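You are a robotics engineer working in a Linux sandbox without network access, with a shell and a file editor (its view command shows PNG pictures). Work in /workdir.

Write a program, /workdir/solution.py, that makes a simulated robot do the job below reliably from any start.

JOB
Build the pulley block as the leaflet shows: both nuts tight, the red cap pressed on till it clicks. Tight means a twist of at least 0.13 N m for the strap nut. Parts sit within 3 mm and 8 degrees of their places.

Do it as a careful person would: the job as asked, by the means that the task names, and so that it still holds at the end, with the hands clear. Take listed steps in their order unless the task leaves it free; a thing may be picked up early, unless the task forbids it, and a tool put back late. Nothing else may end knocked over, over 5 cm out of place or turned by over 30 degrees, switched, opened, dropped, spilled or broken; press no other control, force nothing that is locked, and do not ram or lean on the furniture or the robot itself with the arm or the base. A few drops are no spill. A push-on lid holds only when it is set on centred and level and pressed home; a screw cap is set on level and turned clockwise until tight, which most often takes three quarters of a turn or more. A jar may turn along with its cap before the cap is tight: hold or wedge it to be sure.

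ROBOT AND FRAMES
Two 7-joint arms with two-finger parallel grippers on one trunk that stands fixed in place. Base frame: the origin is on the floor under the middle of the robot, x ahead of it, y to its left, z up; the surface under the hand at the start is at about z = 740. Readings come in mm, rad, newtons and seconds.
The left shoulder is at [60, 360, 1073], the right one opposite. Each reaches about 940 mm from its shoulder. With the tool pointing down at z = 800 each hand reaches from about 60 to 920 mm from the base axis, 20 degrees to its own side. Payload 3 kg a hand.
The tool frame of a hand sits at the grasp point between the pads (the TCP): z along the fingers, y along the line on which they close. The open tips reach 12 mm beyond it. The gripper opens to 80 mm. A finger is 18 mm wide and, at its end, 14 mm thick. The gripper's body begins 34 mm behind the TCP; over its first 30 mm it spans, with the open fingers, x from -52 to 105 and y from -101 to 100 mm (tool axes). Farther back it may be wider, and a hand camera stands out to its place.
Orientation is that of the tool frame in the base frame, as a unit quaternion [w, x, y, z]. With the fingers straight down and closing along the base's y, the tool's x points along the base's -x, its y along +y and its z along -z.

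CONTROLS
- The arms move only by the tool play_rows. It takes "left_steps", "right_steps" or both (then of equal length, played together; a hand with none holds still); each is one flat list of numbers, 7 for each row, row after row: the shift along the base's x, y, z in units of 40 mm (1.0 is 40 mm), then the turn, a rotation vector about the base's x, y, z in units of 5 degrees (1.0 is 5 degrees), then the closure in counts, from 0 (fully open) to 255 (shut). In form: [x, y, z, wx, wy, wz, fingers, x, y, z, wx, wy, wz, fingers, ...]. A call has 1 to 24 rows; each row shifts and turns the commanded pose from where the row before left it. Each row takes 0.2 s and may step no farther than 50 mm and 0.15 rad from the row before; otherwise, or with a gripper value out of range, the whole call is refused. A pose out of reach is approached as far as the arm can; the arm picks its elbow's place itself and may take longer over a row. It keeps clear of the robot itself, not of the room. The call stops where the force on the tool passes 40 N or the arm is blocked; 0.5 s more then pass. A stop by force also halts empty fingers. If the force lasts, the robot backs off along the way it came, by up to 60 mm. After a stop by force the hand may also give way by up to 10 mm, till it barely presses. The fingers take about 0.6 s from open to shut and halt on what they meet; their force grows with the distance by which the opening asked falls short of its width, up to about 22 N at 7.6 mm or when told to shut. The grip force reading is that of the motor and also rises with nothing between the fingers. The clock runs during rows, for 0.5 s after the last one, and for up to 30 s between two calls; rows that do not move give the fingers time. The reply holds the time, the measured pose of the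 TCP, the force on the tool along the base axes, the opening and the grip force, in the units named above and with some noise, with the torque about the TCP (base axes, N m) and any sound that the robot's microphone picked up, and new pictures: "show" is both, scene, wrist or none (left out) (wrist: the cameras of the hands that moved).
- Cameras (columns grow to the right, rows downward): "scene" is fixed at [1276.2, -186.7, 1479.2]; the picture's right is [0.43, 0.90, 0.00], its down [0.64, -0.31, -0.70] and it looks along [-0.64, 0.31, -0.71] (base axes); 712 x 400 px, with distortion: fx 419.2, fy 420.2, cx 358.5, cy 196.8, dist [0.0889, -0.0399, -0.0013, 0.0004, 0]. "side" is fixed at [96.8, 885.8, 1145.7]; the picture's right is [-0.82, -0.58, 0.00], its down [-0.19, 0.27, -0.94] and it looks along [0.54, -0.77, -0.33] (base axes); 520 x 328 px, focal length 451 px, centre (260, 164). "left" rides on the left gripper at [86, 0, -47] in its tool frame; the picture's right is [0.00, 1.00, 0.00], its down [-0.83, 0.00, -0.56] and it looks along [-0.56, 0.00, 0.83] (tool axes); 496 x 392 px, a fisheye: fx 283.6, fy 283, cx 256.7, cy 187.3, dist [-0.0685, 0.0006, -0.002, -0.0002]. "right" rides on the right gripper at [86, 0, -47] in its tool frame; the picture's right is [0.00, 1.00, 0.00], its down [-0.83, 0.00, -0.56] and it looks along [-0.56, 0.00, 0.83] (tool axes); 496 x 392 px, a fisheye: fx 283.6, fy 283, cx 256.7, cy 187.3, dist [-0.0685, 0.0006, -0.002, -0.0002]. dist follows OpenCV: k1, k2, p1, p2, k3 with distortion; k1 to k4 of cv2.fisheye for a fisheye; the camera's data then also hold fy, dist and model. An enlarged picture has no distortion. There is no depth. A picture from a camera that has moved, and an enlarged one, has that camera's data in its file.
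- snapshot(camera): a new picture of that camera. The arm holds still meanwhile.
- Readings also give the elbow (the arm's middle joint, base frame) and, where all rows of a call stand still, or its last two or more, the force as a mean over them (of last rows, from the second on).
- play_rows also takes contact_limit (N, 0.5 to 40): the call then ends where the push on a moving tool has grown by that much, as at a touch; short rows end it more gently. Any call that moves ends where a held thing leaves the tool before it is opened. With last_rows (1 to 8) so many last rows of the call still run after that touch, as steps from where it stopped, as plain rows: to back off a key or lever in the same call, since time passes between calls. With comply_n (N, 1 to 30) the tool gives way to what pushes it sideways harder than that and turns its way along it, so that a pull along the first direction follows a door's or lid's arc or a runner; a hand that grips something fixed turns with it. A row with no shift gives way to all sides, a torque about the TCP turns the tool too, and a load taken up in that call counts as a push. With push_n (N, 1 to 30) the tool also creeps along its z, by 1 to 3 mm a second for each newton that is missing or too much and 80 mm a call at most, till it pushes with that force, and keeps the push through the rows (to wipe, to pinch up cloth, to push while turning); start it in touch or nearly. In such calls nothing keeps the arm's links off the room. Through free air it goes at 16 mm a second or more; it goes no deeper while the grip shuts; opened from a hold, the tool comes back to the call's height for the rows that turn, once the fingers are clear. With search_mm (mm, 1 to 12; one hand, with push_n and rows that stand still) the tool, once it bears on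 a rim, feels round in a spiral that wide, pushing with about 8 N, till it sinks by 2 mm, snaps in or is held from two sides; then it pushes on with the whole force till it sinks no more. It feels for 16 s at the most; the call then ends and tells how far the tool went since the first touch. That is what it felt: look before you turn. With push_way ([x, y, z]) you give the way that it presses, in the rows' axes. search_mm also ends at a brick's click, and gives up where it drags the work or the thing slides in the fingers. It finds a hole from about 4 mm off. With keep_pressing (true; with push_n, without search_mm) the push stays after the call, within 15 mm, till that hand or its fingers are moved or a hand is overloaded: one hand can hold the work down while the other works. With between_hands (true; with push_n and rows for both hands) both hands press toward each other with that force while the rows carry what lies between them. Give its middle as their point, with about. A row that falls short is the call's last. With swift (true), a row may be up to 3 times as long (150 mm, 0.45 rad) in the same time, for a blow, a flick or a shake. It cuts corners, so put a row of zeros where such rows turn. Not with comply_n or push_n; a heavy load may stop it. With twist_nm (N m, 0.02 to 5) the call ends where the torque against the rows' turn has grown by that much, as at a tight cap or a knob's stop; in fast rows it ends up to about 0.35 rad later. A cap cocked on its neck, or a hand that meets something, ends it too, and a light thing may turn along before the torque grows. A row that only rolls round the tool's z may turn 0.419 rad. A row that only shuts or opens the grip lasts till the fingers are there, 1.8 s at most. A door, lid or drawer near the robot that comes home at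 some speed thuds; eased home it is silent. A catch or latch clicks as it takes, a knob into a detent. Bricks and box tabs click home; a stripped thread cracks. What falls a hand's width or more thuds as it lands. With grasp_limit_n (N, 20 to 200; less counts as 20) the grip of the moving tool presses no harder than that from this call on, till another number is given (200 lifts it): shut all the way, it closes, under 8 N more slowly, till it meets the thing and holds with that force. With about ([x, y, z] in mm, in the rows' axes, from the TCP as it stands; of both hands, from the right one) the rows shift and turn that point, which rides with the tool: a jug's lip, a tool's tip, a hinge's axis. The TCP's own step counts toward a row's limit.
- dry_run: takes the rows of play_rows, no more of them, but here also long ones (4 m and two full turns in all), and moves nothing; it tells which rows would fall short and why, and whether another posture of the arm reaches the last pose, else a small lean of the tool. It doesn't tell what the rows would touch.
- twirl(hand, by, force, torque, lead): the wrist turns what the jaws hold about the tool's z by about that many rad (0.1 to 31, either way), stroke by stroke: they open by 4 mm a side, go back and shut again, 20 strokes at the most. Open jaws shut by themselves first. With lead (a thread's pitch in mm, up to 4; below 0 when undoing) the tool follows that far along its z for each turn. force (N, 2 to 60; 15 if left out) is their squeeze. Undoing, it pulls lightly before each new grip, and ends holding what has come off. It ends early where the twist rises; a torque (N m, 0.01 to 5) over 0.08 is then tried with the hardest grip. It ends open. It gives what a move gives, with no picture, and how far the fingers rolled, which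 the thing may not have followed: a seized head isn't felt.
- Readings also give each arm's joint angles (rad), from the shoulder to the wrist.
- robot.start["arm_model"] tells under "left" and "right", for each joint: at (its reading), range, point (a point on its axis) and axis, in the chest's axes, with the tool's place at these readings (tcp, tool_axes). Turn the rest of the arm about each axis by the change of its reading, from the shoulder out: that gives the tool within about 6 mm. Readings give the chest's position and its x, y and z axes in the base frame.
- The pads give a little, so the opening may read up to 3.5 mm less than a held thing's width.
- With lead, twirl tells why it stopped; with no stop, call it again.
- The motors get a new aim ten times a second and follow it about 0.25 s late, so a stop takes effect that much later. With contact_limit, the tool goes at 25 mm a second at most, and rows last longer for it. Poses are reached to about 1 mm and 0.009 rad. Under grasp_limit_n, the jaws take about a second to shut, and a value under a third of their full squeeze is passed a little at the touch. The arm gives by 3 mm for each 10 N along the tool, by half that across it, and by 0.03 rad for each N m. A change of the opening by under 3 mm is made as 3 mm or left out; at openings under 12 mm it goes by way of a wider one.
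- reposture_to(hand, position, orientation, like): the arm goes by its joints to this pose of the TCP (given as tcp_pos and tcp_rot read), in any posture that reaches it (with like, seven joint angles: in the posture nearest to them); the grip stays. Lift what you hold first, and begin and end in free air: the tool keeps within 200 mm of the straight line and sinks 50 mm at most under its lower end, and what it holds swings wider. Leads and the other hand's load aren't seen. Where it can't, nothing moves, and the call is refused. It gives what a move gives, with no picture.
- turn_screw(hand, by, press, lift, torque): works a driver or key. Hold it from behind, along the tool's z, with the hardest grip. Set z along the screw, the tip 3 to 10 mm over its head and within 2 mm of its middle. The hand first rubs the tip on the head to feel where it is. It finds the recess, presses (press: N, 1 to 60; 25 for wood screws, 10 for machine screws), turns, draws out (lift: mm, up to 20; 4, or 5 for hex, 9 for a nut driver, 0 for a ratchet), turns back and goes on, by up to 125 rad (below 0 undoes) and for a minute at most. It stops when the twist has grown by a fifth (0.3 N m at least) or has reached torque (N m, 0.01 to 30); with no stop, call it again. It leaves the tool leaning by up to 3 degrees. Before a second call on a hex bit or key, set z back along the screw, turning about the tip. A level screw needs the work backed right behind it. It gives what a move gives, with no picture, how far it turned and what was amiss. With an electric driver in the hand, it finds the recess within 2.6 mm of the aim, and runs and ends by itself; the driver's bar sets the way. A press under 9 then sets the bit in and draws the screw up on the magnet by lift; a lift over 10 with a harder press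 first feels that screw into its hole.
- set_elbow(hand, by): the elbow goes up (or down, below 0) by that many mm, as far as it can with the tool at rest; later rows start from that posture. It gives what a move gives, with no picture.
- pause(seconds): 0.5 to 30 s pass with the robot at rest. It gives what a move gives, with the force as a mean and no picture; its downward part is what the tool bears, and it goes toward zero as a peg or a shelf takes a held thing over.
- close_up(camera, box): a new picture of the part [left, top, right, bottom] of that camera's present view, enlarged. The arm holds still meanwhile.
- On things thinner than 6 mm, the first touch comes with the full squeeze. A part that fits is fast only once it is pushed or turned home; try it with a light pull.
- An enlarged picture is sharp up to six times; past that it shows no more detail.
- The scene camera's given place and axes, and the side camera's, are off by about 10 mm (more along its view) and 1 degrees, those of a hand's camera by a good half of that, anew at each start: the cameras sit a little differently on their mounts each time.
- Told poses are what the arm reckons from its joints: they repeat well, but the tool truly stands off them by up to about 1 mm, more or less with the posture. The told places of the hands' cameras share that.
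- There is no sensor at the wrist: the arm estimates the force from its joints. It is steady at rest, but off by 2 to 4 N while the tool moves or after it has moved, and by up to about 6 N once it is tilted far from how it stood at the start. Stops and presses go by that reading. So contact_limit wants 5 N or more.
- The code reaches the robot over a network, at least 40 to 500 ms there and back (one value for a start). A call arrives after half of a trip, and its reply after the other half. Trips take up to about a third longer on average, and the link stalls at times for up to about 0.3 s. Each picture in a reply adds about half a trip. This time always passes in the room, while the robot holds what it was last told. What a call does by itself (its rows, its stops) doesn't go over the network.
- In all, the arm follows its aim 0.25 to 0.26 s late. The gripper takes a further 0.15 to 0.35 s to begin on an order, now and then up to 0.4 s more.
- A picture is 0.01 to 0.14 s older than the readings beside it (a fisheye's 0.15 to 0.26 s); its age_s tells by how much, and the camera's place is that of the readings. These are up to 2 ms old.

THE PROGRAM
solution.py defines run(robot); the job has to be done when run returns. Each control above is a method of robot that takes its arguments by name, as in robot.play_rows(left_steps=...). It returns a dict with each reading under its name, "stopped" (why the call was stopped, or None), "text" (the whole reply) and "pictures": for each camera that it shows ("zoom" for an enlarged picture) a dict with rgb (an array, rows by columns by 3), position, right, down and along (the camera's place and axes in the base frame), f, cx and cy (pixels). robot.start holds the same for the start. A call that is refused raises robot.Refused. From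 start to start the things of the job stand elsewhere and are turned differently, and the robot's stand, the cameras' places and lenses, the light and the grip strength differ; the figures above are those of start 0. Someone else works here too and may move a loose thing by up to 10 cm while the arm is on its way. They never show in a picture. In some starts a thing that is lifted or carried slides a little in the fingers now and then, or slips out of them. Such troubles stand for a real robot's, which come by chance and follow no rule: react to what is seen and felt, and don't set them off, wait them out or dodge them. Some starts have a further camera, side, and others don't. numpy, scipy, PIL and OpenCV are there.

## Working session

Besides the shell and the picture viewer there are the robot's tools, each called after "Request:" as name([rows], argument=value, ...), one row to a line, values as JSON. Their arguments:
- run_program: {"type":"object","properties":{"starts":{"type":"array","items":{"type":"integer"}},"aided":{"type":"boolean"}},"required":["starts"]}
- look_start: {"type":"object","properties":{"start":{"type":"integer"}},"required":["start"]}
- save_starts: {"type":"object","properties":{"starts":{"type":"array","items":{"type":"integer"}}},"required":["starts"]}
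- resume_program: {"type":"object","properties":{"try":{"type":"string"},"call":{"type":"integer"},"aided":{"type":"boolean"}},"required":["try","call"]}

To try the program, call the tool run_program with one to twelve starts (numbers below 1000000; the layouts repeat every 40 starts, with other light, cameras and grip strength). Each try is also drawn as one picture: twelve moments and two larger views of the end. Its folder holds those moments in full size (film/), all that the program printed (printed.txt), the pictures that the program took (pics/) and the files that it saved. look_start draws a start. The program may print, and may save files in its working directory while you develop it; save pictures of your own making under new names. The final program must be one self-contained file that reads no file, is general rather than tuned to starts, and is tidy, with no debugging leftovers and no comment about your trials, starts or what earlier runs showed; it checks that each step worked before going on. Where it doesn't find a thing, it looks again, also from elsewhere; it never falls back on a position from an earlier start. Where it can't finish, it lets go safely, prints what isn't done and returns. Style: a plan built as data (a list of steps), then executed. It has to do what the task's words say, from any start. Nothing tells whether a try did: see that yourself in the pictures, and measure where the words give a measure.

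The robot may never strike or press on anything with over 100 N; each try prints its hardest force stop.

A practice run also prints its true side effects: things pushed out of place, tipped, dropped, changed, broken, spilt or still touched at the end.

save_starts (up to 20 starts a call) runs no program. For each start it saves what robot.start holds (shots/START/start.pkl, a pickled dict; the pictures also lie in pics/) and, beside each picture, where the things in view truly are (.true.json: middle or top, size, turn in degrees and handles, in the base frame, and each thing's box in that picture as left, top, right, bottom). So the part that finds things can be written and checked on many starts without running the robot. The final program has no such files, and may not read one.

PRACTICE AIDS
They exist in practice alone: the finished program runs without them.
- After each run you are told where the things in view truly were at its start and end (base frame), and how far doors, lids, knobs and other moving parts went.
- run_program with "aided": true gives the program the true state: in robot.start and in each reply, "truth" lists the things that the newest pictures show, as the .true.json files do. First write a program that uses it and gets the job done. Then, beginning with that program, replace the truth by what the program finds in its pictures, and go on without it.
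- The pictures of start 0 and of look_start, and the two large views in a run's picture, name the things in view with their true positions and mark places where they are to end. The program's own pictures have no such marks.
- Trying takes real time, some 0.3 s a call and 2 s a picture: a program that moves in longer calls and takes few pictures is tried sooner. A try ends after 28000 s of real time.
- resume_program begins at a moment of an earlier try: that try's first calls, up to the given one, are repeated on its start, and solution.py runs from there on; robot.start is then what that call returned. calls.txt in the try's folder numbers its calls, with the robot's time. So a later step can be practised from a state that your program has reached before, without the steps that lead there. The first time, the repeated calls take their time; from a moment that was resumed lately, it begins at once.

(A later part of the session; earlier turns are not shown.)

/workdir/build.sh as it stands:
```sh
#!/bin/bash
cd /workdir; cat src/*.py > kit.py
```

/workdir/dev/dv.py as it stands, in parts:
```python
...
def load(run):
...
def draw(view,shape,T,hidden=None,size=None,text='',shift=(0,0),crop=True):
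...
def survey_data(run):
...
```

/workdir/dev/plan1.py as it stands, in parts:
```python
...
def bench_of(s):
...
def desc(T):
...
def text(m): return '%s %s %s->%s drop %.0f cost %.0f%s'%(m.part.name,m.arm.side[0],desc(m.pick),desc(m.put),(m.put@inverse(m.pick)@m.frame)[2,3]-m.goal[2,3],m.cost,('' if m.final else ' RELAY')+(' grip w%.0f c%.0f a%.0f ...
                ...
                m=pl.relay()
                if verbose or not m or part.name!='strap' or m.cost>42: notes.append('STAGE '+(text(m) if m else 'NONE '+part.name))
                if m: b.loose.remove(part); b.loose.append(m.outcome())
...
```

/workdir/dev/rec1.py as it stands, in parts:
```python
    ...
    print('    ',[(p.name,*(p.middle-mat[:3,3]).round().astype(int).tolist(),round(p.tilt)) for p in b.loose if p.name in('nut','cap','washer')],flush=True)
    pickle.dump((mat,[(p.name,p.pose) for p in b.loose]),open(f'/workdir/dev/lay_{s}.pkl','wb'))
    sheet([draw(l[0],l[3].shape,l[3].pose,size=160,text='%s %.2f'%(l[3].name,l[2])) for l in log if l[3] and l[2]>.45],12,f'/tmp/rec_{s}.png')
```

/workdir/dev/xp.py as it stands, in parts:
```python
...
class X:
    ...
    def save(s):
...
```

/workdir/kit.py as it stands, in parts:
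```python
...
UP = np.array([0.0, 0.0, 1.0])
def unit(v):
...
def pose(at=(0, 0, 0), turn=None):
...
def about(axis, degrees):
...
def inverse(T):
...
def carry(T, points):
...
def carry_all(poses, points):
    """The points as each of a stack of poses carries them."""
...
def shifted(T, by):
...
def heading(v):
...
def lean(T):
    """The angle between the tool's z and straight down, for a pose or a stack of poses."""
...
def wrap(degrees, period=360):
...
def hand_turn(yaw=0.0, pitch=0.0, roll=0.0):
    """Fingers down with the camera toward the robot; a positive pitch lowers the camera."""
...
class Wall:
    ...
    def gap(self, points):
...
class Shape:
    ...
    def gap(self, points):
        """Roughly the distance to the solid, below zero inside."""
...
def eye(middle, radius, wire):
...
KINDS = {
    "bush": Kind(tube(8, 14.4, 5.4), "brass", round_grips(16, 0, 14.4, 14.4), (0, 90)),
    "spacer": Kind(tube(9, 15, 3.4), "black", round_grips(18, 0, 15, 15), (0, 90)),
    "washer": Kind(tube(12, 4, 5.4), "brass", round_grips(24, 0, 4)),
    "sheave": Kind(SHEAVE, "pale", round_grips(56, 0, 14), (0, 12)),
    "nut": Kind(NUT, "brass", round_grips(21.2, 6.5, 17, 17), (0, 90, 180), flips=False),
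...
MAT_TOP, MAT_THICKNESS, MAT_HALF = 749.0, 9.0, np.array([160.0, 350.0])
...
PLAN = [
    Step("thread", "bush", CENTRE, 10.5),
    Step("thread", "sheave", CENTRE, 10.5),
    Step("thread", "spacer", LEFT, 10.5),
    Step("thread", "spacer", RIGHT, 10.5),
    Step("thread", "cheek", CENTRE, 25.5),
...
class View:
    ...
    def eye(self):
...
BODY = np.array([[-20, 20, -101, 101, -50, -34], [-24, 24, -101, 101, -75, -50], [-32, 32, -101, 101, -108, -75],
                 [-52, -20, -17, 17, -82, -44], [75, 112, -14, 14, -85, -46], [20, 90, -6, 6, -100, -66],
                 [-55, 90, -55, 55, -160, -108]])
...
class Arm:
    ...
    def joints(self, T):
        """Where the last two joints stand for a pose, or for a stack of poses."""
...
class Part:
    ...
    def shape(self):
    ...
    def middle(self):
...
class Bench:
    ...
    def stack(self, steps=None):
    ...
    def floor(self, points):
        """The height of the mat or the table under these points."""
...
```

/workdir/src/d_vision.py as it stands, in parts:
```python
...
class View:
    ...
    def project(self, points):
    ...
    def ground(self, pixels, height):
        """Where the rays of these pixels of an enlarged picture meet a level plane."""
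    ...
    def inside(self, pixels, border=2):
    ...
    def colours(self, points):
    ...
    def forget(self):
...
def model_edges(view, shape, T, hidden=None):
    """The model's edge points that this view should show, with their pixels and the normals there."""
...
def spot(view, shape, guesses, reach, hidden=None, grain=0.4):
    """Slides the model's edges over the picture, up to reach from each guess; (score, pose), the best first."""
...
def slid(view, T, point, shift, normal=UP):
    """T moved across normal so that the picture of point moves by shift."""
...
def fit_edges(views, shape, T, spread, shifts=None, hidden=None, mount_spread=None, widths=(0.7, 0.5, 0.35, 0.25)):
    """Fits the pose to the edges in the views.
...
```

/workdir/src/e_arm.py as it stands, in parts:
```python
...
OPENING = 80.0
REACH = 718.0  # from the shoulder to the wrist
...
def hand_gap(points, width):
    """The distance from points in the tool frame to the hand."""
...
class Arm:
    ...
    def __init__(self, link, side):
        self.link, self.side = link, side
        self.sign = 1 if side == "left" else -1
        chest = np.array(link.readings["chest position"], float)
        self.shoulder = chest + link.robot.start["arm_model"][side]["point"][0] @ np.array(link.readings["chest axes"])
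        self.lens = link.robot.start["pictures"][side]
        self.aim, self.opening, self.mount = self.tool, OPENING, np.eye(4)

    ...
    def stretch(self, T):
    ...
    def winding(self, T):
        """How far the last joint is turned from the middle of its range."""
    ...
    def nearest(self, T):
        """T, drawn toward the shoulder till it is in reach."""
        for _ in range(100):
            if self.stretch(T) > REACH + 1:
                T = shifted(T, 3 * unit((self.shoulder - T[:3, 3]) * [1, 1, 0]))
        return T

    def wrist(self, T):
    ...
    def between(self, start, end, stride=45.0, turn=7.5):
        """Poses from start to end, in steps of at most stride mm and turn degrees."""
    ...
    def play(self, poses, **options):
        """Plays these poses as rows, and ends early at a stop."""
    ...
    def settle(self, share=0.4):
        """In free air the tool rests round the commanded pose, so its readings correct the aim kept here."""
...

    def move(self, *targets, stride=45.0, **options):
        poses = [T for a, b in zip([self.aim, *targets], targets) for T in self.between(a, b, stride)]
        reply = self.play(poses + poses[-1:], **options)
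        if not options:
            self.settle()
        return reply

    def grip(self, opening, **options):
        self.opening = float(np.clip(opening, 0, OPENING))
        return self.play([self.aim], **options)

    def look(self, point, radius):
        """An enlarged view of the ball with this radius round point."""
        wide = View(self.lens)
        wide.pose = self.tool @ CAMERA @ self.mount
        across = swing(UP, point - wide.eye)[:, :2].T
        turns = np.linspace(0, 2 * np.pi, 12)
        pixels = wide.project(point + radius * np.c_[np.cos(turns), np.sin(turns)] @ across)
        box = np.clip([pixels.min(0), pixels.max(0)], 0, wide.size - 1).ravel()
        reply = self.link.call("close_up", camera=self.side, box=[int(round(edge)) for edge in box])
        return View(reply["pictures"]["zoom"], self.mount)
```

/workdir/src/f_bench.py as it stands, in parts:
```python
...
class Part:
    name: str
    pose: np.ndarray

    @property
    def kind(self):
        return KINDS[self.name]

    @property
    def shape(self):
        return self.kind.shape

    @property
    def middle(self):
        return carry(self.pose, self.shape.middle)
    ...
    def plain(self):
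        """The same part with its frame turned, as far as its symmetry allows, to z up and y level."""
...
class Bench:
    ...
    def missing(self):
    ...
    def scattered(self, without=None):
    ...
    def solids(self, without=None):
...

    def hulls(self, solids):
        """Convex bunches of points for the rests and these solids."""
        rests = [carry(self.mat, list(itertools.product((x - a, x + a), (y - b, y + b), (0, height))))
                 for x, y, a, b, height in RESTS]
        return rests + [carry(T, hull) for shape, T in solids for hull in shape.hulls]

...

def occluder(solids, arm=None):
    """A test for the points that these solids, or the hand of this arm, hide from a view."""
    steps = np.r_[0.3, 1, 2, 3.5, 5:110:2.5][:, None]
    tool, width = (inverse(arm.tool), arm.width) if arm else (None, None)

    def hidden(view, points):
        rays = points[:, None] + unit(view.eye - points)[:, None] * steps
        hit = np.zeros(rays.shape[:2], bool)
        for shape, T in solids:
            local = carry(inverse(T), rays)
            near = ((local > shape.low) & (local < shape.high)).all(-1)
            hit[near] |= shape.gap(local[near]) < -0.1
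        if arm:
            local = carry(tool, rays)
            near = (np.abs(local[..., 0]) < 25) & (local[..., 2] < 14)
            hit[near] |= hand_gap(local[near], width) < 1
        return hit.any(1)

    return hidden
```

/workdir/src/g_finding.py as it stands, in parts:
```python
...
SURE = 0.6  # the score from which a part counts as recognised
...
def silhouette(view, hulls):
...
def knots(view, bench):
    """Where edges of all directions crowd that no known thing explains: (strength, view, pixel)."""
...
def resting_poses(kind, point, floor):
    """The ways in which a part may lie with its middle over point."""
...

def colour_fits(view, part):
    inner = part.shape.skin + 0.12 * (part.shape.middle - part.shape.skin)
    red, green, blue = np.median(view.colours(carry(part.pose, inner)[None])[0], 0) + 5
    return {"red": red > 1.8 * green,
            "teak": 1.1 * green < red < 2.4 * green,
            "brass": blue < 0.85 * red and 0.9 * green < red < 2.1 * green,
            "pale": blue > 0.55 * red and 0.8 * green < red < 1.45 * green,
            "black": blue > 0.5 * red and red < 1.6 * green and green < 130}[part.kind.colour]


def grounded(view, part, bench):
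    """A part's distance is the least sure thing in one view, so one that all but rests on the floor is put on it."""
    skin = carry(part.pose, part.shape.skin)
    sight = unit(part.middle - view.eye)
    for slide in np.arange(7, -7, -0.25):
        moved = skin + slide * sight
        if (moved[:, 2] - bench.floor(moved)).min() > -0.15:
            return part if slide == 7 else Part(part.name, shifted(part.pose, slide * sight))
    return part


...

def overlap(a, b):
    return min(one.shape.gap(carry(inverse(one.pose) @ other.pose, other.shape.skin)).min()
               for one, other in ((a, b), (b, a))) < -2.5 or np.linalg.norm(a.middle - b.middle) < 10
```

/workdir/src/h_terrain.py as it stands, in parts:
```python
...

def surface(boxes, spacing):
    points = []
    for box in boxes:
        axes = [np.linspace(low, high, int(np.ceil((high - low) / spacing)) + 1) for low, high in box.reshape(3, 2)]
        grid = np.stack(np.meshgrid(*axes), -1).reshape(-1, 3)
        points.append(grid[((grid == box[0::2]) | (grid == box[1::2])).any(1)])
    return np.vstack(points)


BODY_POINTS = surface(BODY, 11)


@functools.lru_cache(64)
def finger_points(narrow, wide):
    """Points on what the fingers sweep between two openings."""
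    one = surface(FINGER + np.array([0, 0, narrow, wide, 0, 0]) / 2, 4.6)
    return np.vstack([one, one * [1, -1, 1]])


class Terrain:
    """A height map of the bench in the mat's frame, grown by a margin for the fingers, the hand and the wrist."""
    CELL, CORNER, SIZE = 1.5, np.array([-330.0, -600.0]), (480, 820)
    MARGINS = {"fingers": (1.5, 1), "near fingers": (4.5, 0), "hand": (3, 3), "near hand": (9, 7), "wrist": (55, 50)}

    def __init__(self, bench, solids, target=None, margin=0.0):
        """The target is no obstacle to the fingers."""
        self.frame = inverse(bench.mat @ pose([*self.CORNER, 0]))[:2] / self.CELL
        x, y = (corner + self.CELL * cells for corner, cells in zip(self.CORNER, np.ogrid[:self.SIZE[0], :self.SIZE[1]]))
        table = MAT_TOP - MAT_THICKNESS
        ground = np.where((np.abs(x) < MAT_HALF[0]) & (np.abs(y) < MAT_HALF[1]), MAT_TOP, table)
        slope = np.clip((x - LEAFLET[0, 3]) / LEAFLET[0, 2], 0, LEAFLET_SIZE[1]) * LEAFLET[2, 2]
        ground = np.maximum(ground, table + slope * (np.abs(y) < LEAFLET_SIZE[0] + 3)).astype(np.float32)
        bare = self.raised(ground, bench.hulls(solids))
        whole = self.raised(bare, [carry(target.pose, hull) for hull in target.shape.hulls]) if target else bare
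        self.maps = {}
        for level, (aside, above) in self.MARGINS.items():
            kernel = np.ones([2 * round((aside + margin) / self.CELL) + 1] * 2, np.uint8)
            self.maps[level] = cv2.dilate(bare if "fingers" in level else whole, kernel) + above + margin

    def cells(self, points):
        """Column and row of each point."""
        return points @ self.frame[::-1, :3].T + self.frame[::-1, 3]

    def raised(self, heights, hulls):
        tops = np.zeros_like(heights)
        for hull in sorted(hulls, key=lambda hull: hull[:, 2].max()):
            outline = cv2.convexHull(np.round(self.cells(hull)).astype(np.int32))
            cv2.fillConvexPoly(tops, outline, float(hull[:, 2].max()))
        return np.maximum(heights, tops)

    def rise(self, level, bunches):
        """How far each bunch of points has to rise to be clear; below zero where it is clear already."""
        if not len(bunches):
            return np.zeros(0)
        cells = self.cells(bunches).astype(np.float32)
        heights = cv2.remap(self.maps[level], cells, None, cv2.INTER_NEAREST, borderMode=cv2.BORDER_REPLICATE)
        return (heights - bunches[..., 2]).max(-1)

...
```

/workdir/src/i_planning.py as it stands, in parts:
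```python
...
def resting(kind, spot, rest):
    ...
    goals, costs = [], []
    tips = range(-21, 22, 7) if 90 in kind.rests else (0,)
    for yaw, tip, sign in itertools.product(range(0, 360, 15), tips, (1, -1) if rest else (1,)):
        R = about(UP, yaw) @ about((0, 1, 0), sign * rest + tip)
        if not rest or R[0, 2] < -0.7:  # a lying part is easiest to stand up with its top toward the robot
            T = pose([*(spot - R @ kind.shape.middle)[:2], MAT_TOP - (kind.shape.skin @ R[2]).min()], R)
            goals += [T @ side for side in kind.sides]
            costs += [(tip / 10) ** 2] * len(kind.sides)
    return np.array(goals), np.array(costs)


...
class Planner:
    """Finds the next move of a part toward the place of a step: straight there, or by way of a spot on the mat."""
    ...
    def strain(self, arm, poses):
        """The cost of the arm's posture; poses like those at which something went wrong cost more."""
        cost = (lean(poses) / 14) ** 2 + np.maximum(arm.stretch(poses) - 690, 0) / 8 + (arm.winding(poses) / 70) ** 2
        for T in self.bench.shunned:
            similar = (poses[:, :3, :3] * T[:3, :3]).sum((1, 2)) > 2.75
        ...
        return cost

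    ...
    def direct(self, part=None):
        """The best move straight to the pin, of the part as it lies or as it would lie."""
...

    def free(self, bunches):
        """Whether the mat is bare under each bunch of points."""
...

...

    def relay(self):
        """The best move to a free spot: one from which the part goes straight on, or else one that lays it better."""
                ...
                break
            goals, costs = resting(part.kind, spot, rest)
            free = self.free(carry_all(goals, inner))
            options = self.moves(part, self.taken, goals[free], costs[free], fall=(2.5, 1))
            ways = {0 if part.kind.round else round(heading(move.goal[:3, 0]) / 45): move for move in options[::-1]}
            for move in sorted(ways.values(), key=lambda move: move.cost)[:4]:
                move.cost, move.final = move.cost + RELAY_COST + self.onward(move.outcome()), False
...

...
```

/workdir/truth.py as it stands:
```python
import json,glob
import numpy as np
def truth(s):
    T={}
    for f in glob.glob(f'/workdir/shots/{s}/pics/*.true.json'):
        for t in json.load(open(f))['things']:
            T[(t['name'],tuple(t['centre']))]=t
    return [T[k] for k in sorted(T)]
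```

```bash
cd /workdir; ./py - <<'E'
p='/workdir/src/h_terrain.py'; s=open(p).read()
a=s.index('def surface'); b=s.index('@functools.lru_cache')
s=s[:a]+'''def surface(boxes, spacing):
    """Points on the open faces of boxes in the tool frame, but for those that face the wrist."""
    points = []
    for box in boxes:
        axes = [np.linspace(low, high, int(np.ceil((high - low) / spacing)) + 1) for low, high in box.reshape(3, 2)]
        grid = np.stack(np.meshgrid(*axes), -1).reshape(-1, 3)
        points.append(grid[(grid[:, :2] == box[0:4:2]).any(1) | (grid == box[1::2]).any(1)])
    ahead = np.vstack(points)[:, None] + [0, 0, 0.5]
    covered = ((ahead > boxes[:, 0::2]) & (ahead < boxes[:, 1::2])).all(2).any(1)
    return np.vstack(points)[~covered].astype(np.float32)


BODY_POINTS = np.vstack([surface(BODY[:-1], 8.1), surface(BODY[-1:], 19)])


'''+s[b:]
s=s.replace("np.vstack([one, one * [1, -1, 1]])","np.vstack([one, one * np.float32([1, -1, 1])])")
a=s.index('    def cells('); b=s.index('    def raised(')
s=s[:a]+s[b:]
s=s.replace("self.frame = inverse(bench.mat @ pose([*self.CORNER, 0]))[:2] / self.CELL","self.to_cells = np.diag([1 / self.CELL] * 2 + [1, 1]) @ inverse(bench.mat @ pose([*self.CORNER, -MAT_TOP]))")
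s=s.replace("CELL, CORNER, SIZE = 1.5, np.array([-330.0, -600.0]), (480, 820)","CELL, CORNER, SIZE = 1.5, (-330, -600), (480, 820)")
s=s.replace("x, y = (corner + self.CELL * cells for corner, cells in zip(self.CORNER, np.ogrid[:self.SIZE[0], :self.SIZE[1]]))","y, x = (self.CORNER[k] + self.CELL * np.ogrid[:self.SIZE[1], :self.SIZE[0]][1 - k] for k in (1, 0))")
s=s.replace("np.round(self.cells(hull))","np.round(carry(self.to_cells, hull)[:, :2])")
s=s[:s.index('    def rise(')]+'''    def rise(self, level, points, poses=np.eye(4)[None]):
        """How far points, carried by each of a stack of poses, have to rise to be clear; below zero if they are."""
        if not len(poses):
            return np.zeros(0)
        rows, points = np.float32(self.to_cells @ poses), np.float32(np.c_[points, np.ones(len(points))].T)
        x, y, z = (rows[:, k] @ points for k in range(3))
        return (cv2.remap(self.maps[level], x, y, cv2.INTER_NEAREST, borderMode=cv2.BORDER_REPLICATE) - z).max(1)

    def lift(self, arm, poses, narrow, wide, near=""):
        """The same for the arm, its fingers moving between two openings."""
        last, wrist = arm.joints(poses)
        links = [last] + [wrist + share * (arm.shoulder - wrist) for share in (0, 0.12, 0.24)]
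        return np.max([self.rise(near + "fingers", finger_points(narrow, wide), poses),
                       self.rise(near + "hand", BODY_POINTS, poses),
                       *(self.rise("wrist", [[0, 0, 0]], shifted(poses, link - poses[:, :3, 3])) for link in links)], 0)
'''
open(p,'w').write(s)
p='/workdir/src/i_planning.py'; s=open(p).read()
a=s.index('    def free('); b=s.index('    def relay(')
s=s[:a]+'''    def free(self, points, poses):
        """Whether the mat is bare under the points, carried by each of the poses."""
        flattened = pose((MAT_TOP + 7.5) * UP, np.diag([1, 1, 0])) @ poses
        on_mat = (self.bench.floor(carry_all(poses, points)) == MAT_TOP).all(1)
        return on_mat & (self.terrain.rise("near hand", points, flattened) < 0)

    def spots(self):
        """Free places on the mat, those first that both arms reach well."""
        grid = self.bench.mat @ np.array([pose((x, y, 0)) for x in range(-135, 136, 15) for y in range(-315, 316, 15)])
        room = min(self.part.shape.high[1] + 10, 30) * np.linspace(-1, 1, 9)
        disc = np.array([(x, y, 0) for x in room for y in room if np.hypot(x, y) <= room[-1]])
        grid = grid[self.free(disc, grid)]
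        crowded, grid = ~self.free(1.6 * disc, grid), grid[:, :3, 3]
        far = np.max([np.linalg.norm((grid - arm.shoulder)[:, :2], axis=1) for arm in self.arms], 0)
        costs = np.maximum(far, 720) + 60 * crowded + np.linalg.norm(grid - self.part.middle, axis=1) / 10
        spots = []
        for point in grid[np.argsort(costs)]:
            if all(np.linalg.norm(point - other) > 45 for other in spots):
                spots.append(point)
        return spots[:16]

'''+s[b:]
s=s.replace("self.free(carry_all(goals, inner))","self.free(inner, goals)")
open(p,'w').write(s)
E
./build.sh; cat > /tmp/d.py <<'E'
from plan1 import *
import cProfile,pstats
print(len(BODY_POINTS),len(finger_points(18,27)))
for s,name in((11,'strap'),(4,'nut'),(4,'strap'),(0,'strap'),(0,'cheek')):
    b=bench_of(s); part=max([p for p in b.loose if p.name==name],key=lambda p:p.middle[0]); t=time.time()
    pl=Planner(arms,b,part,[x for x in PLAN if x.name==name][-1]); print(s,name,'%.1fs'%(time.time()-t))
    for arm,g,P,F,C in pl.taken: k=C.argmin(); print('  ',arm.side,g.width,g.aside,g.frame[0,3],len(P),desc(P[k]),'%.0f'%C[k])
    m=pl.relay() if name!='cheek' else pl.direct(); print(m and text(m),'%.1fs'%(time.time()-t))
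E
./py /tmp/d.py
```

```text
1434 564
11 strap 1.8s
   left 22 -12 -42.0 1 (861 144 771 y90 p-42 r-9) 53
None 1.9s
4 nut 0.1s
   right 21.2 0 0.0 21 (887 -113 756 y-176 p-35 r0) 11
   right 21.2 -14 0.0 20 (889 -127 756 y3 p23 r0) 20
   right 21.2 14 0.0 19 (888 -127 756 y-176 p-35 r0) 19
nut r (888 -114 762 y2 p24 r14)->(577 210 772 y135 p17 r0) drop 0 cost 79 RELAY 0.8s
4 strap 0.1s
   left 22 0 -34.0 12 (825 40 764 y90 p-42 r0) 26
   right 22 0 34.0 21 (825 -38 766 y-89 p-42 r0) 25
   left 22 0 -42.0 38 (825 46 765 y90 p-36 r0) 23
   right 22 0 42.0 43 (825 -46 765 y-89 p-36 r0) 23
   left 22 -12 -34.0 6 (813 39 769 y90 p-48 r0) 38
   left 22 12 -34.0 7 (836 37 769 y-89 p30 r6) 40
   right 22 -12 34.0 9 (813 -39 766 y-89 p-48 r0) 38
   right 22 12 34.0 9 (836 -37 769 y90 p30 r-6) 39
   left 22 -12 -42.0 41 (813 50 764 y90 p-29 r0) 35
   left 22 12 -42.0 26 (836 44 768 y-89 p24 r6) 37
   right 22 -12 42.0 43 (813 -48 764 y-89 p-42 r0) 32
   right 22 12 42.0 26 (836 -44 768 y90 p24 r-6) 37
   left 22 -24 -34.0 1 (801 39 770 y90 p-48 r6) 54
   right 22 -24 34.0 1 (801 -39 770 y-89 p-48 r-6) 54
   left 22 -24 -42.0 8 (801 45 773 y90 p-48 r0) 44
   right 22 -24 42.0 8 (801 -45 771 y-89 p-48 r-3) 42
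strap l (801 45 773 y90 p-48 r0)->(615 337 767 y149 p-48 r0) drop 2 cost 87 RELAY grip w22 c20 a-24 0.5s
0 strap 0.1s
   left 22 0 0.0 76 (825 101 766 y-89 p12 r0) 9
   left 22 0 -20.0 41 (825 120 770 y-89 p6 r0) 16
   left 22 0 20.0 45 (825 82 769 y-89 p18 r0) 12
   left 22 0 -34.0 124 (825 134 769 y-89 p6 r0) 11
   left 22 0 34.0 15 (825 66 769 y-89 p29 r0) 18
   left 22 0 -42.0 144 (825 142 766 y-89 p6 r0) 12
   left 22 0 42.0 20 (825 61 768 y-89 p29 r0) 17
   left 22 12 0.0 87 (836 101 766 y-89 p12 r3) 24
strap l (825 128 769 y-89 p6 r0)->(641 -80 762 y0 p6 r0) drop 1 cost 44 RELAY 1.1s
0 cheek 0.2s
   right 59 0 0.0 396 (820 -168 767 y90 p6 r0) 1
   right 59 0 -22.0 330 (820 -146 767 y90 p6 r0) 4
   right 59 0 22.0 442 (820 -190 767 y90 p6 r0) 3
cheek r (820 -169 767 y90 p12 r0)->(715 98 832 y90 p12 r0) drop 3 cost 3 0.2s
```

```bash
cd /workdir; sed -i 's/fall=(2.5, 1))/fall=(10 if part.kind.flat else 3, 1))/' src/i_planning.py; ./build.sh; sed -i 's/m.cost>42/m.cost>52/' dev/plan1.py; time (./py dev/plan1.py $(seq 0 19) > /tmp/p1.txt 2>&1 &  ./py dev/plan1.py $(seq 20 39) > /tmp/p2.txt 2>&1; wait); cat /tmp/p1.txt /tmp/p2.txt
```

```text
1 36s cap l (838 25 756 y1 p20 r0)->(590 115 765 y-135 p11 r0) drop 0 cost 66 RELAY
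4 24s STAGE strap l (825 43 766 y90 p-36 r0)->(580 106 766 y-90 p-36 r0) drop 8 cost 63 RELAY
4 24s NONE nut [(array([ 173., -113.,    2.]), 90)]
8 35s cap r (790 -112 757 y6 p14 r0)->(537 -40 766 y-180 p5 r0) drop 0 cost 64 RELAY
9 33s small eye r (825 -149 766 y33 p14 r8)->(661 40 812 y-135 p6 r0) drop 16 cost 25
11 25s STAGE strap l (861 144 771 y90 p-42 r-9)->(617 147 769 y-165 p-42 r-9) drop 7 cost 95 RELAY grip w22 c16 a-12
11 25s cheek r (863 -190 768 y90 p6 r-6)->(764 77 832 y90 p6 r-6) drop 3 cost 31 grip w59 c12 a-6
12 34s STAGE strap l (825 86 768 y-89 p18 r0)->(606 81 764 y-59 p17 r0) drop 5 cost 53 RELAY
12 34s nut l (882 88 755 y-179 p-28 r0)->(596 108 765 y-45 p-22 r0) drop 0 cost 88 RELAY grip w21 c14 a-24
26 39s spacer l (474 425 759 y0 p0 r-15)->(524 124 768 y-45 p0 r0) drop 0 cost 51 RELAY
30 25s STAGE nut l (781 86 768 y-148 p0 r-3)->(580 -130 767 y-90 p0 r0) drop 0 cost 23 RELAY
31 34s nut r (840 -237 757 y0 p5 r0)->(573 -128 766 y135 p6 r0) drop 0 cost 52 RELAY
32 25s small eye l (638 63 767 y41 p19 r7)->(711 90 811 y-135 p12 r0) drop 14 cost 25
32 25s spacer l (724 418 759 y-1 p0 r-14)->(624 94 768 y-45 p0 r0) drop -0 cost 51 RELAY
32 25s spacer l (815 422 759 y-6 p0 r-14)->(624 94 768 y-45 p0 r0) drop -0 cost 51 RELAY
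33 42s spacer l (598 366 759 y1 p0 r-14)->(539 74 768 y-45 p0 r0) drop 0 cost 51 RELAY
36 43s large eye l (823 133 767 y-1 p0 r-6)->(665 35 831 y179 p0 r0) drop 30 cost 38 grip w60 c14 a0
36 43s spacer l (535 461 759 y-10 p0 r-15)->(544 39 768 y-45 p0 r0) drop 0 cost 51 RELAY
38 19s STAGE strap r (825 -41 768 y-89 p-36 r0)->(570 -79 764 y165 p-36 r0) drop 5 cost 67 RELAY
real	9m29.750s
user	17m16.539s
sys	0m43.910s
```

```bash
cd /workdir; ./py - <<'E'
p='/workdir/src/i_planning.py'; s=open(p).read()
s=s.replace('''    for yaw, tip, sign in itertools.product(range(0, 360, 15), tips, (1, -1) if rest else (1,)):
        R = about(UP, yaw) @ about((0, 1, 0), sign * rest + tip)
        if not rest or R[0, 2] < -0.7:  # a lying part is easiest to stand up with its top toward the robot
            T = pose([*(spot - R @ kind.shape.middle)[:2], MAT_TOP - (kind.shape.skin @ R[2]).min()], R)
            goals += [T @ side for side in kind.sides]
            costs += [(tip / 10) ** 2] * len(kind.sides)
''','''    for yaw, tip, sign in itertools.product(range(0, 360, 30 if rest else 15), tips, (1, -1) if rest else (1,)):
        R = about(UP, yaw) @ about((0, 1, 0), sign * rest + tip)
        T = pose([*(spot - R @ kind.shape.middle)[:2], MAT_TOP - (kind.shape.skin @ R[2]).min()], R)
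        goals += [T @ side for side in kind.sides]
        costs += [(tip / 10) ** 2] * len(kind.sides)
''')
s=s.replace('''            ways = {0 if part.kind.round else round(heading(move.goal[:3, 0]) / 45): move for move in options[::-1]}
''','''            axis = 2 if rest else 0
            turns = rest or not part.kind.round
            ways = {turns and round(heading(move.goal[:3, axis]) / 45): move for move in options[::-1]}
''')
s=s.replace('''        cost = (lean(poses) / 14) ** 2 + np.maximum(arm.stretch(poses) - 690, 0) / 8 + (arm.winding(poses) / 70) ** 2
''','''        cost = (lean(poses) / 14) ** 2 + 12 * np.abs(poses[:, 2, 1]) + (arm.winding(poses) / 70) ** 2
        cost += np.maximum(arm.stretch(poses) - 695, 0) / 10
''')
open(p,'w').write(s)

p='/workdir/src/d_vision.py'; s=open(p).read()
s=s.replace("hidden(view, points)","hidden(view.eye, points)")
open(p,'w').write(s)

p='/workdir/src/f_bench.py'; s=open(p).read()
s=s[:s.index('def occluder')]+'''def occluder(solids, tool=None, width=0.0):
    """A test for the points that these solids, or a hand at the pose tool, hide from an eye."""
    steps = np.r_[0.3, 1, 2, 3.5, 5:130:2.5][:, None]

    def hidden(eye, points):
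        rays = points[:, None] + unit(eye - points)[:, None] * steps
        hit = np.zeros(rays.shape[:2], bool)
        for shape, T in solids:
            local = carry(inverse(T), rays)
            near = ((local > shape.low) & (local < shape.high)).all(-1)
            if near.any():
                hit[near] |= shape.gap(local[near]) < -0.1
        if tool is not None:
            local = carry(inverse(tool), rays)
            near = (np.abs(local[..., 0]) < 25) & (local[..., 2] < 14)
            hit[near] |= hand_gap(local[near], width) < 1
        return hit.any(1)

    return hidden
'''
s=s.replace('''    def hulls(self, solids):''','''    def around(self, part):
        """The solids near enough to hide some of a part."""
        return [(shape, T) for shape, T in self.solids(without=part)
                if np.linalg.norm(carry(T, shape.middle) - part.middle) < shape.radius + part.shape.radius + 40]

    def hulls(self, solids):''')
s=s.replace('''    pose: np.ndarray

    @property
    def kind''','''    pose: np.ndarray
    seen_by: tuple = ()  # the arms that have had a close look at it just now

    @property
    def kind''')
open(p,'w').write(s)

p='/workdir/src/g_finding.py'; s=open(p).read()
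a=s.index('def grounded'); b=s.index('def overlap')
s=s[:a]+'''def grounded(view, part, bench, reach):
    """A part's distance is the least sure thing in one view, so one that all but rests on the floor is put on it."""
    part = part.plain()
    if part.kind.round and abs(wrap(part.tilt, 90)) < 5.5:
        R = about(UP, heading(part.pose[:3, 1]) - 90) @ about((0, 1, 0), 90 * round(part.tilt / 90))
        part = Part(part.name, pose(part.middle - R @ part.shape.middle, R))
    slides = np.arange(-reach, reach, 0.2)[:, None] * unit(part.middle - view.eye)
    skins = carry(part.pose, part.shape.skin) + slides[:, None]
    slides = slides[np.abs((skins[..., 2] - bench.floor(skins)).min(1)) < 0.15]
    if part.kind.flat or not len(slides):
        return part
    return Part(part.name, shifted(part.pose, min(slides, key=np.linalg.norm)))


def match(view, name, guesses, reach, spread, hidden=None):
    """The part fitted to the view from the best of these guesses, and its score."""
    shape = KINDS[name].shape
    grain = shape.radius / 25 if reach > 8 else 0.35
    found = spot(view, shape, guesses, reach, hidden, grain)
    if not found or found[0][0] < 0.25:
        return 0.0, Part(name, guesses[0])
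    _, T, shift = found[0]
    widths = [width for width in (2, 1.4, 1, 0.7, 0.5, 0.35) if width < 1.2 * grain + 0.3]
    fit = fit_edges([view], shape, slid(view, T, carry(T, shape.middle), shift), spread, hidden=hidden, widths=widths)
    part = Part(name, fit.pose)
    shown = view.inside(model_edges(view, shape, fit.pose)[1]).mean()
    return fit.support - 0.6 * (1 - shown) - 0.25 * (not colour_fits(view, part, hidden)), part


def identify(view, point, bench, names):
    """The part that best explains the edges round this point, and its score."""
    floor, found = float(bench.floor(point)), []
    behind = np.linalg.norm(point - bench.base[:3, 3]) < 130
    hidden = occluder(bench.stack()) if behind else None
    for name in names:
        kind = KINDS[name]
        found.append(match(view, name, resting_poses(kind, point, floor), kind.shape.radius + 2, [3, 3, 4, 4, 4, 8], hidden))
    # A piece of a larger thing may look like a small one, so among the sure ones the larger wins.
    return max(found, key=lambda item: item[0] + (item[0] > SURE) * item[1].shape.radius / 100)


def recognise(views, bench):
    """Adds the missing parts that the views show to the bench; returns the places of what stays unexplained."""
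    queue = sorted((knot for view in views for knot in knots(view, bench)), key=lambda knot: -knot[0])
    doubts, last = [], None
    while queue and bench.missing():
        _, view, pixel = queue.pop(0)
        point = view.ground(pixel[None], bench.floor(view.ground(pixel[None], MAT_TOP + 7)[0]) + 7)[0]
        near = [other for _, place, other in doubts if np.linalg.norm(point - place) < 18]
        if view in near or len(near) > 1 or bench.taken(point):
            continue
        if last not in (None, view):
            last.forget()
        last, (score, part) = view, identify(view, point, bench, sorted({step.name for step in PLAN[len(bench.built):]}))
        part = grounded(view, part, bench, 6)
        if score > SURE and part.name in bench.missing() and not any(overlap(part, other) for other in bench.loose):
            bench.loose.append(part)
            hulls = [carry(part.pose, hull) for hull in part.shape.hulls]
            masks = {other: silhouette(other, hulls) for other in views}
            queue = [knot for knot in [(0, view, pixel)] + queue if not masks[knot[1]][knot[2][1], knot[2][0]]]
        else:
            doubts.append((score, part.middle if score > 0.45 else point, view))
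    places = []
    for _, point, _ in sorted(doubts, key=lambda doubt: -doubt[0]):
        if not bench.taken(point) and all(np.linalg.norm(point - other) > 25 for other in places):
            places.append(point)
    return places


'''+s[b:]
s=s.replace('''def colour_fits(view, part):
    inner = part.shape.skin + 0.12 * (part.shape.middle - part.shape.skin)
    red, green, blue = np.median(view.colours(carry(part.pose, inner)[None])[0], 0) + 5
''','''def colour_fits(view, part, hidden=None):
    inner = carry(part.pose, part.shape.skin + 0.12 * (part.shape.middle - part.shape.skin))
    shown = ~hidden(view.eye, inner) if hidden else np.ones(len(inner), bool)
    if not shown.any():
        return False
    red, green, blue = np.median(view.colours(inner[shown][None])[0], 0) + 5
''')
open(p,'w').write(s)
p='/workdir/src/f_bench.py'; s=open(p).read()
s=s.replace('''    def hulls(self, solids):''','''    def taken(self, point):
        return any(shape.gap(carry(inverse(T), point)) < 4 for shape, T in self.scattered())

    def hulls(self, solids):''')
open(p,'w').write(s)

p='/workdir/src/e_arm.py'; s=open(p).read()
a=s.index('    def move('); b=s.index('    def grip(')
s=s[:a]+'''    def move(self, *targets, stride=45.0, **options):
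        """Goes through these poses, with a halt at each; upright stretches go more slowly."""
        poses = []
        for start, end in zip([self.aim, *targets], targets):
            upright = np.linalg.norm((end - start)[:2, 3]) < 8
            line = self.between(start, end, min(stride, 25) if upright else stride)
            poses += [self.nearest(T) for T in line + [end] * (1 if end is targets[-1] else 2)]
        reply = self.play(poses, **options)
        if not options:
            self.settle()
        return reply

'''+s[b:]
s=s.replace('''            if self.stretch(T) > REACH + 1:
                T = shifted(T, 3 * unit((self.shoulder - T[:3, 3]) * [1, 1, 0]))
        return T
''','''            if self.stretch(T) < REACH + 3:
                break
            T = shifted(T, 3 * unit((self.shoulder - T[:3, 3]) * [1, 1, 0]))
        return T
''')
s=s.replace('''    def look(self, point, radius):''','''    def hider(self, solids):
        return occluder(solids, self.tool, self.width)

    def look(self, point, radius):''')
s=s.replace("self.aim, self.opening, self.mount = self.tool, OPENING, np.eye(4)","self.home = pose((400, 500 * self.sign, 1000), hand_turn())\n        self.aim, self.opening, self.mount = self.tool, OPENING, np.eye(4)")
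open(p,'w').write(s)
p='/workdir/src/h_terrain.py'; s=open(p).read()
s=s.replace("target=None, margin=0.0):","target=None, margin=(0, 0)):").replace("(aside + margin)","(aside + margin[0])").replace("+ above + margin","+ above + margin[1]")
open(p,'w').write(s)
E
cat > /tmp/d.py <<'E'
from dv import *
import glob,kit
for run in sorted(glob.glob('/workdir/runs/01[89]_*')):
    run=run.split('/')[-1]; s=int(run.split('start')[1]); tiles,mat=survey_data(run)
    P=[Part(n,p) for n,p in pickle.load(open(f'/workdir/dev/lay_{s}.pkl','rb'))[1]]; out={}
    for p in P:
        v=min(tiles,key=lambda v:np.linalg.norm(v.project(p.middle)-v.size/2))
        inner = carry(p.pose, p.shape.skin + 0.12 * (p.shape.middle - p.shape.skin))
        c=np.median(v.colours(inner[None])[0],0)+5; out.setdefault(p.kind.colour,[]).append((c[0]/c[1],c[2]/c[0],c[1]))
    print(s,*['%s %s %s'%(k,np.min(v,0).round(2),np.max(v,0).round(2)) for k,v in sorted(out.items()) if k in('black','brass','pale')])
E
./build.sh; ./py /tmp/d.py
```

```text
0 black [ 0.88  0.78 39.  ] [ 1.08  1.04 55.5 ] brass [ 0.98  0.23 52.  ] [  1.67   0.87 255.  ] pale [  0.98   0.87 151.  ] [  1.06   0.98 259.  ]
3 black [ 0.91  0.63 49.  ] [ 1.2   0.92 92.5 ] brass [ 1.1   0.31 57.  ] [  1.6    0.48 177.  ] pale [  0.99   0.82 133.  ] [  1.09   0.98 260.  ]
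1 black [ 0.86  0.44 35.  ] [ 1.33  1.01 76.  ] brass [ 1.06  0.33 53.5 ] [  1.45   0.59 245.5 ] pale [  0.99   0.85 147.5 ] [  1.06   0.98 253.  ]
11 black [ 0.95  0.43 52.  ] [ 1.42  0.86 73.5 ] brass [ 1.07  0.27 59.5 ] [  1.41   0.48 133.5 ] pale [  1.     0.79 169.5 ] [  1.1   1.  259. ]
12 black [ 1.01  0.87 49.5 ] [ 1.09  0.9  83.  ] brass [ 1.06  0.23 50.  ] [  1.55   0.51 210.5 ] pale [  1.01   0.79 109.  ] [  1.12   0.93 257.  ]
16 black [ 0.89  0.58 34.  ] [ 1.23  0.93 52.  ] brass [ 1.1   0.29 51.  ] [  1.53   0.54 219.5 ] pale [  1.     0.75 128.5 ] [  1.1    0.93 246.  ]
22 black [ 0.9   0.57 43.  ] [ 1.23  0.91 62.5 ] brass [ 1.1   0.24 51.  ] [  1.66   0.52 228.  ] pale [  1.04   0.82 110.  ] [  1.08   0.88 243.  ]
23 black [ 0.91  0.71 45.5 ] [ 1.25  0.93 77.5 ] brass [ 1.08  0.15 56.5 ] [  1.64   0.49 166.  ] pale [  1.01   0.81 111.5 ] [  1.06   0.94 258.  ]
26 black [ 0.86  0.41 29.  ] [ 1.37  0.96 37.5 ] brass [ 1.11  0.22 33.5 ] [  1.72   0.79 179.5 ] pale [ 1.04  0.75 90.5 ] [  1.13   0.88 212.  ]
30 black [ 1.06  0.52 42.5 ] [ 1.36  0.93 69.5 ] brass [ 1.08  0.3  54.  ] [  1.38   0.52 111.  ] pale [  1.     0.84 127.5 ] [  1.08   1.   260.  ]
31 black [ 0.88  0.53 36.  ] [ 1.25  0.98 83.  ] brass [ 1.05  0.25 54.  ] [ 1.57  0.5  96.  ] pale [  1.     0.85 107.5 ] [  1.03   0.92 260.  ]
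4 black [ 0.94  0.42 41.  ] [  1.49   0.88 100.  ] brass [ 1.1   0.27 55.  ] [  1.44   0.45 153.  ] pale [  1.02   0.78 161.  ] [  1.12   0.93 241.  ]
6 black [ 1.05  0.55 39.  ] [ 1.38  0.9  75.  ] brass [ 1.01  0.2  58.  ] [  1.72   0.69 257.  ] pale [  1.     0.85 130.  ] [  1.08   1.   259.  ]
8 black [ 1.06  0.67 42.5 ] [ 1.28  0.89 70.5 ] brass [ 1.13  0.21 47.  ] [  1.63   0.46 208.5 ] pale [  1.     0.83 158.5 ] [  1.09   0.98 259.  ]
```

```bash
cd /workdir; ./py - <<'E'
p='/workdir/src/g_finding.py'; s=open(p).read()
s=s.replace('''"brass": blue < 0.85 * red and 0.9 * green < red < 2.1 * green,''','''"brass": blue < (0.9 if green > 170 else 0.66) * red and 0.9 * green < red < 2.1 * green,''')
s=s.replace('''"black": blue > 0.5 * red and red < 1.6 * green and green < 130}''','''"black": blue > 0.33 * red and red < 1.7 * green and green < 130}''')
open(p,'w').write(s)
p='/workdir/dev/rec1.py'; s=open(p).read()
s=s.replace("pickle.dump((mat,[(p.name,p.pose) for p in b.loose]),open(f'/workdir/dev/lay_{s}.pkl','wb'))","")
open(p,'w').write(s)
E
./build.sh; (./py dev/rec1.py 018_start0 018_start3 019_start1 019_start11 019_start12 019_start16 019_start22 > /tmp/p1.txt 2>&1 & ./py dev/rec1.py 019_start23 019_start26 019_start30 019_start31 019_start4 019_start6 019_start8 > /tmp/p2.txt 2>&1; wait); cat /tmp/p1.txt /tmp/p2.txt | sed 's/np.float64//g; s/array//g' | cut -c1-420
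```

```text
0 48 seeds 62s {} low [(0.51, 'sheave'), (0.56, 'sheave'), (0.6, 'sheave')] rej [(0.72, 'cheek'), (0.77, 'cheek')] [('teak cheek', [610.0, -168.0, 760.0], 0, (([104.94,   1.73,  -0.37]), 1))]
     [('nut', 175, -290, -1, 0), ('cap', 147, -172, 7, 0), ('washer', -148, 44, 2, 0), ('nut', 61, 34, 9, 0)]
3 36 seeds 43s {} low [(0.68, 'sheave'), (0.68, 'sheave'), (0.68, 'spacer')] rej [(0.49, 'bush'), (0.5, 'bush')] []
     [('washer', 148, 223, 2, 0), ('nut', 79, -170, 9, 0), ('nut', 23, -155, 9, 7), ('cap', -123, -148, 7, 0)]
1 37 seeds 42s {} low [(0.56, 'strap'), (0.66, 'large eye'), (0.72, 'cheek')] rej [(0.47, 'nut'), (0.48, 'large eye')] []
     [('cap', 176, 76, 0, 90), ('washer', -145, 34, 2, 0), ('nut', 96, -171, 8, 0), ('nut', -34, -170, 8, 0)]
11 36 seeds 45s {} low [(0.67, 'nut'), (0.67, 'small eye'), (0.7, 'nut')] rej [(0.49, 'small eye'), (0.58, 'nut')] []
     [('washer', 80, 151, 2, 0), ('cap', 64, -139, 7, 0), ('nut', -58, -82, 8, 0), ('nut', -58, -35, 8, 0)]
12 49 seeds 61s {'large eye': 1} low [(0.65, 'sheave'), (0.66, 'sheave'), (0.67, 'sheave')] rej [(0.51, 'small eye'), (0.57, 'large eye')] [('large head eye', [623.0, -93.0, 756.0], 0, None)]
     [('nut', 171, 14, 2, 90), ('cap', 203, -267, -2, 0), ('washer', 132, 168, 2, 0), ('nut', 133, -83, 8, 0)]
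16 35 seeds 40s {} low [(0.61, 'bush'), (0.65, 'strap'), (0.71, 'large eye')] rej [(0.48, 'bush'), (0.61, 'bush')] []
     [('nut', -113, 63, 8, 0), ('nut', 92, -149, 8, 0), ('cap', 151, 88, 7, 0), ('washer', 111, 174, 2, 0)]
22 55 seeds 73s {'small eye': 1, 'nut': 1} low [(0.37, 'cheek'), (0.49, 'sheave'), (0.55, 'sheave')] rej [(0.78, 'cheek'), (0.78, 'cheek')] [('small becket eye', [581.0, -84.0, 755.0], 11, None), ('teak cheek', [560.0, -318.0, 760.0], 0, (([105.86,   0.65,   0.53]), 0))]
     [('cap', -112, -107, 7, 0), ('washer', -45, 132, 2, 0), ('nut', -122, -172, 8, 0)]
23 44 seeds 56s {} low [(0.6, 'sheave'), (0.6, 'spacer'), (0.64, 'small eye')] rej [(0.47, 'bush'), (0.52, 'nut')] []
     [('cap', 145, -29, 7, 0), ('nut', 224, -267, -1, 0), ('washer', 128, 116, 2, 0), ('nut', 52, -99, 8, 0)]
26 38 seeds 48s {} low [(0.55, 'large eye'), (0.58, 'sheave'), (0.63, 'spacer')] rej [(0.42, 'spacer'), (0.56, 'nut')] []
     [('washer', -96, 168, 2, 0), ('cap', 60, -165, 7, 0), ('nut', -26, -114, 9, 0), ('nut', 57, -53, 8, 0)]
30 44 seeds 61s {} low [(0.57, 'sheave'), (0.7, 'spacer'), (0.71, 'cap')] rej [(0.53, 'cheek'), (0.75, 'cheek')] [('black spacer', [650.0, 432.0, 747.0], 0, (([-3.38,  1.14,  0.4 ]), 0)), ('black spacer', [778.0, 415.0, 748.0], 90, (([-3.82,  2.96,  1.1 ]), 90)), ('large head eye', [610.0, 112.0, 755.0], 6, (([-3.22,  1.38,  0.17]), 6)), ('teak cheek', [610.0, -218.0, 760.0], 0, (([106.13,   0.44,  -0.76]), 0))]
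     [('cap', 187, -314, -2, 0), ('washer', 46, 101, 2, 0), ('nut', -70, -60, 8, 0), ('nut', 67, 36, 8, 0)]
31 49 seeds 58s {'nut': 1} low [(0.71, 'large eye'), (0.73, 'nut'), (0.73, 'sheave')] rej [(0.56, 'bush'), (0.69, 'bush')] []
     [('nut', 173, -288, 2, 90), ('cap', 137, -104, 7, 0), ('washer', 91, 156, 2, 0)]
4 40 seeds 51s {} low [(0.61, 'strap'), (0.61, 'strap'), (0.67, 'sheave')] rej [(0.79, 'strap'), (0.79, 'strap')] [('black spacer', [697.0, 349.0, 756.0], 0, (([ 7.69,  2.9 , -4.49]), 0)), ('steel strap', [825.0, 0.0, 759.0], 0, (([-117.32,    5.96,   -7.81]), 1))]
     [('nut', 172, -113, 2, 90), ('washer', 149, 124, 2, 0), ('cap', -58, -77, 7, 0), ('nut', -104, -29, 8, 0)]
6 47 seeds 56s {'cap': 1} low [(0.32, 'sheave'), (0.59, 'sheave'), (0.6, 'bush')] rej [(0.49, 'bush'), (0.53, 'cap')] []
     [('washer', -51, 142, 2, 0), ('nut', 148, -11, 8, 0), ('nut', 195, -296, -1, 0)]
8 37 seeds 45s {} low [(0.56, 'sheave'), (0.65, 'sheave'), (0.66, 'small eye')] rej [(0.51, 'nut'), (0.54, 'nut')] []
     [('cap', 175, -164, 0, 90), ('washer', 113, 157, 2, 0), ('nut', 196, -262, -1, 0), ('nut', 124, -134, 8, 0)]
```

```bash
cd /workdir; ./py - <<'E'
p='/workdir/src/g_finding.py'; s=open(p).read()
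s=s.replace('''    shown = view.inside(model_edges(view, shape, fit.pose)[1]).mean()
    return fit.support - 0.6 * (1 - shown) - 0.25 * (not colour_fits(view, part, hidden)), part
''','''    points, pixels, _ = model_edges(view, shape, fit.pose)
    shown = (view.inside(pixels) & ~(hidden(view.eye, points) if hidden else np.False_)).mean()
    return fit.support - 0.8 * (1 - shown) ** 1.5 - 0.25 * (not colour_fits(view, part, hidden)), part
''')
open(p,'w').write(s)
p='/workdir/dev/rec1.py'; s=open(p).read()
s=s.replace("for l in log if l[3] and l[2]>.45],12","for l in rej if l[2]>.42]+[draw(l[0],l[3].shape,l[3].pose,size=160,text='OK %s %.2f'%(l[3].name,l[2])) for l in acc if l[2]<.66],10")
open(p,'w').write(s)
E
./build.sh; (./py dev/rec1.py 019_start12 019_start22 019_start30 > /tmp/p1.txt 2>&1 & ./py dev/rec1.py 019_start31 019_start4 019_start6 > /tmp/p2.txt 2>&1; wait); cat /tmp/p1.txt /tmp/p2.txt | sed 's/np.float64//g; s/array//g' | cut -c1-420; ./py -c "
from PIL import Image; import numpy as np
Image.fromarray(np.vstack([np.array(Image.open(f'/tmp/rec_{s}.png')) for s in (12,22,31,4,6)])).save('/tmp/a.png')"
```

```text
12 49 seeds 58s {'large eye': 1} low [(0.66, 'sheave'), (0.7, 'cheek'), (0.7, 'sheave')] rej [(0.51, 'small eye'), (0.57, 'large eye')] [('large head eye', [623.0, -93.0, 756.0], 0, None)]
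     [('nut', 171, 14, 2, 90), ('cap', 203, -267, -2, 0), ('washer', 132, 168, 2, 0), ('nut', 133, -83, 8, 0)]
22 47 seeds 60s {'nut': 1} low [(0.49, 'sheave'), (0.6, 'large eye'), (0.6, 'sheave')] rej [(0.46, 'bush'), (0.46, 'bush')] [('white sheave', [731.0, 215.0, 756.0], 0, (([-1.12,  1.62,  5.87]), 13))]
     [('cap', -112, -107, 7, 0), ('washer', -45, 132, 2, 0), ('nut', -122, -172, 8, 0)]
30 37 seeds 44s {} low [(0.62, 'sheave'), (0.67, 'large eye'), (0.7, 'spacer')] rej [(0.46, 'bush'), (0.51, 'spacer')] [('black spacer', [650.0, 432.0, 747.0], 0, (([-3.38,  1.14,  0.4 ]), 0)), ('black spacer', [778.0, 415.0, 748.0], 90, (([-3.82,  2.96,  1.1 ]), 90)), ('large head eye', [610.0, 112.0, 755.0], 6, (([-1.7 ,  0.64, -4.  ]), 7))]
     [('cap', 187, -314, -2, 0), ('washer', 46, 101, 2, 0), ('nut', -73, -58, 8, 0), ('nut', 67, 36, 8, 0)]
31 49 seeds 55s {'nut': 1} low [(0.71, 'large eye'), (0.73, 'nut'), (0.73, 'small eye')] rej [(0.56, 'bush'), (0.69, 'bush')] []
     [('nut', 173, -288, 2, 90), ('cap', 137, -104, 7, 0), ('washer', 91, 156, 2, 0)]
4 37 seeds 45s {} low [(0.67, 'sheave'), (0.69, 'large eye'), (0.7, 'sheave')] rej [(0.47, 'bush'), (0.5, 'nut')] [('black spacer', [697.0, 349.0, 756.0], 0, (([ 7.69,  2.9 , -4.49]), 0))]
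     [('nut', 172, -113, 2, 90), ('washer', 149, 124, 2, 0), ('cap', -58, -77, 7, 0), ('nut', -104, -29, 8, 0)]
6 47 seeds 59s {'cap': 1} low [(0.34, 'sheave'), (0.6, 'bush'), (0.6, 'sheave')] rej [(0.49, 'bush'), (0.53, 'cap')] []
     [('washer', -51, 142, 2, 0), ('nut', 148, -11, 8, 0), ('nut', 195, -296, -1, 0)]
```

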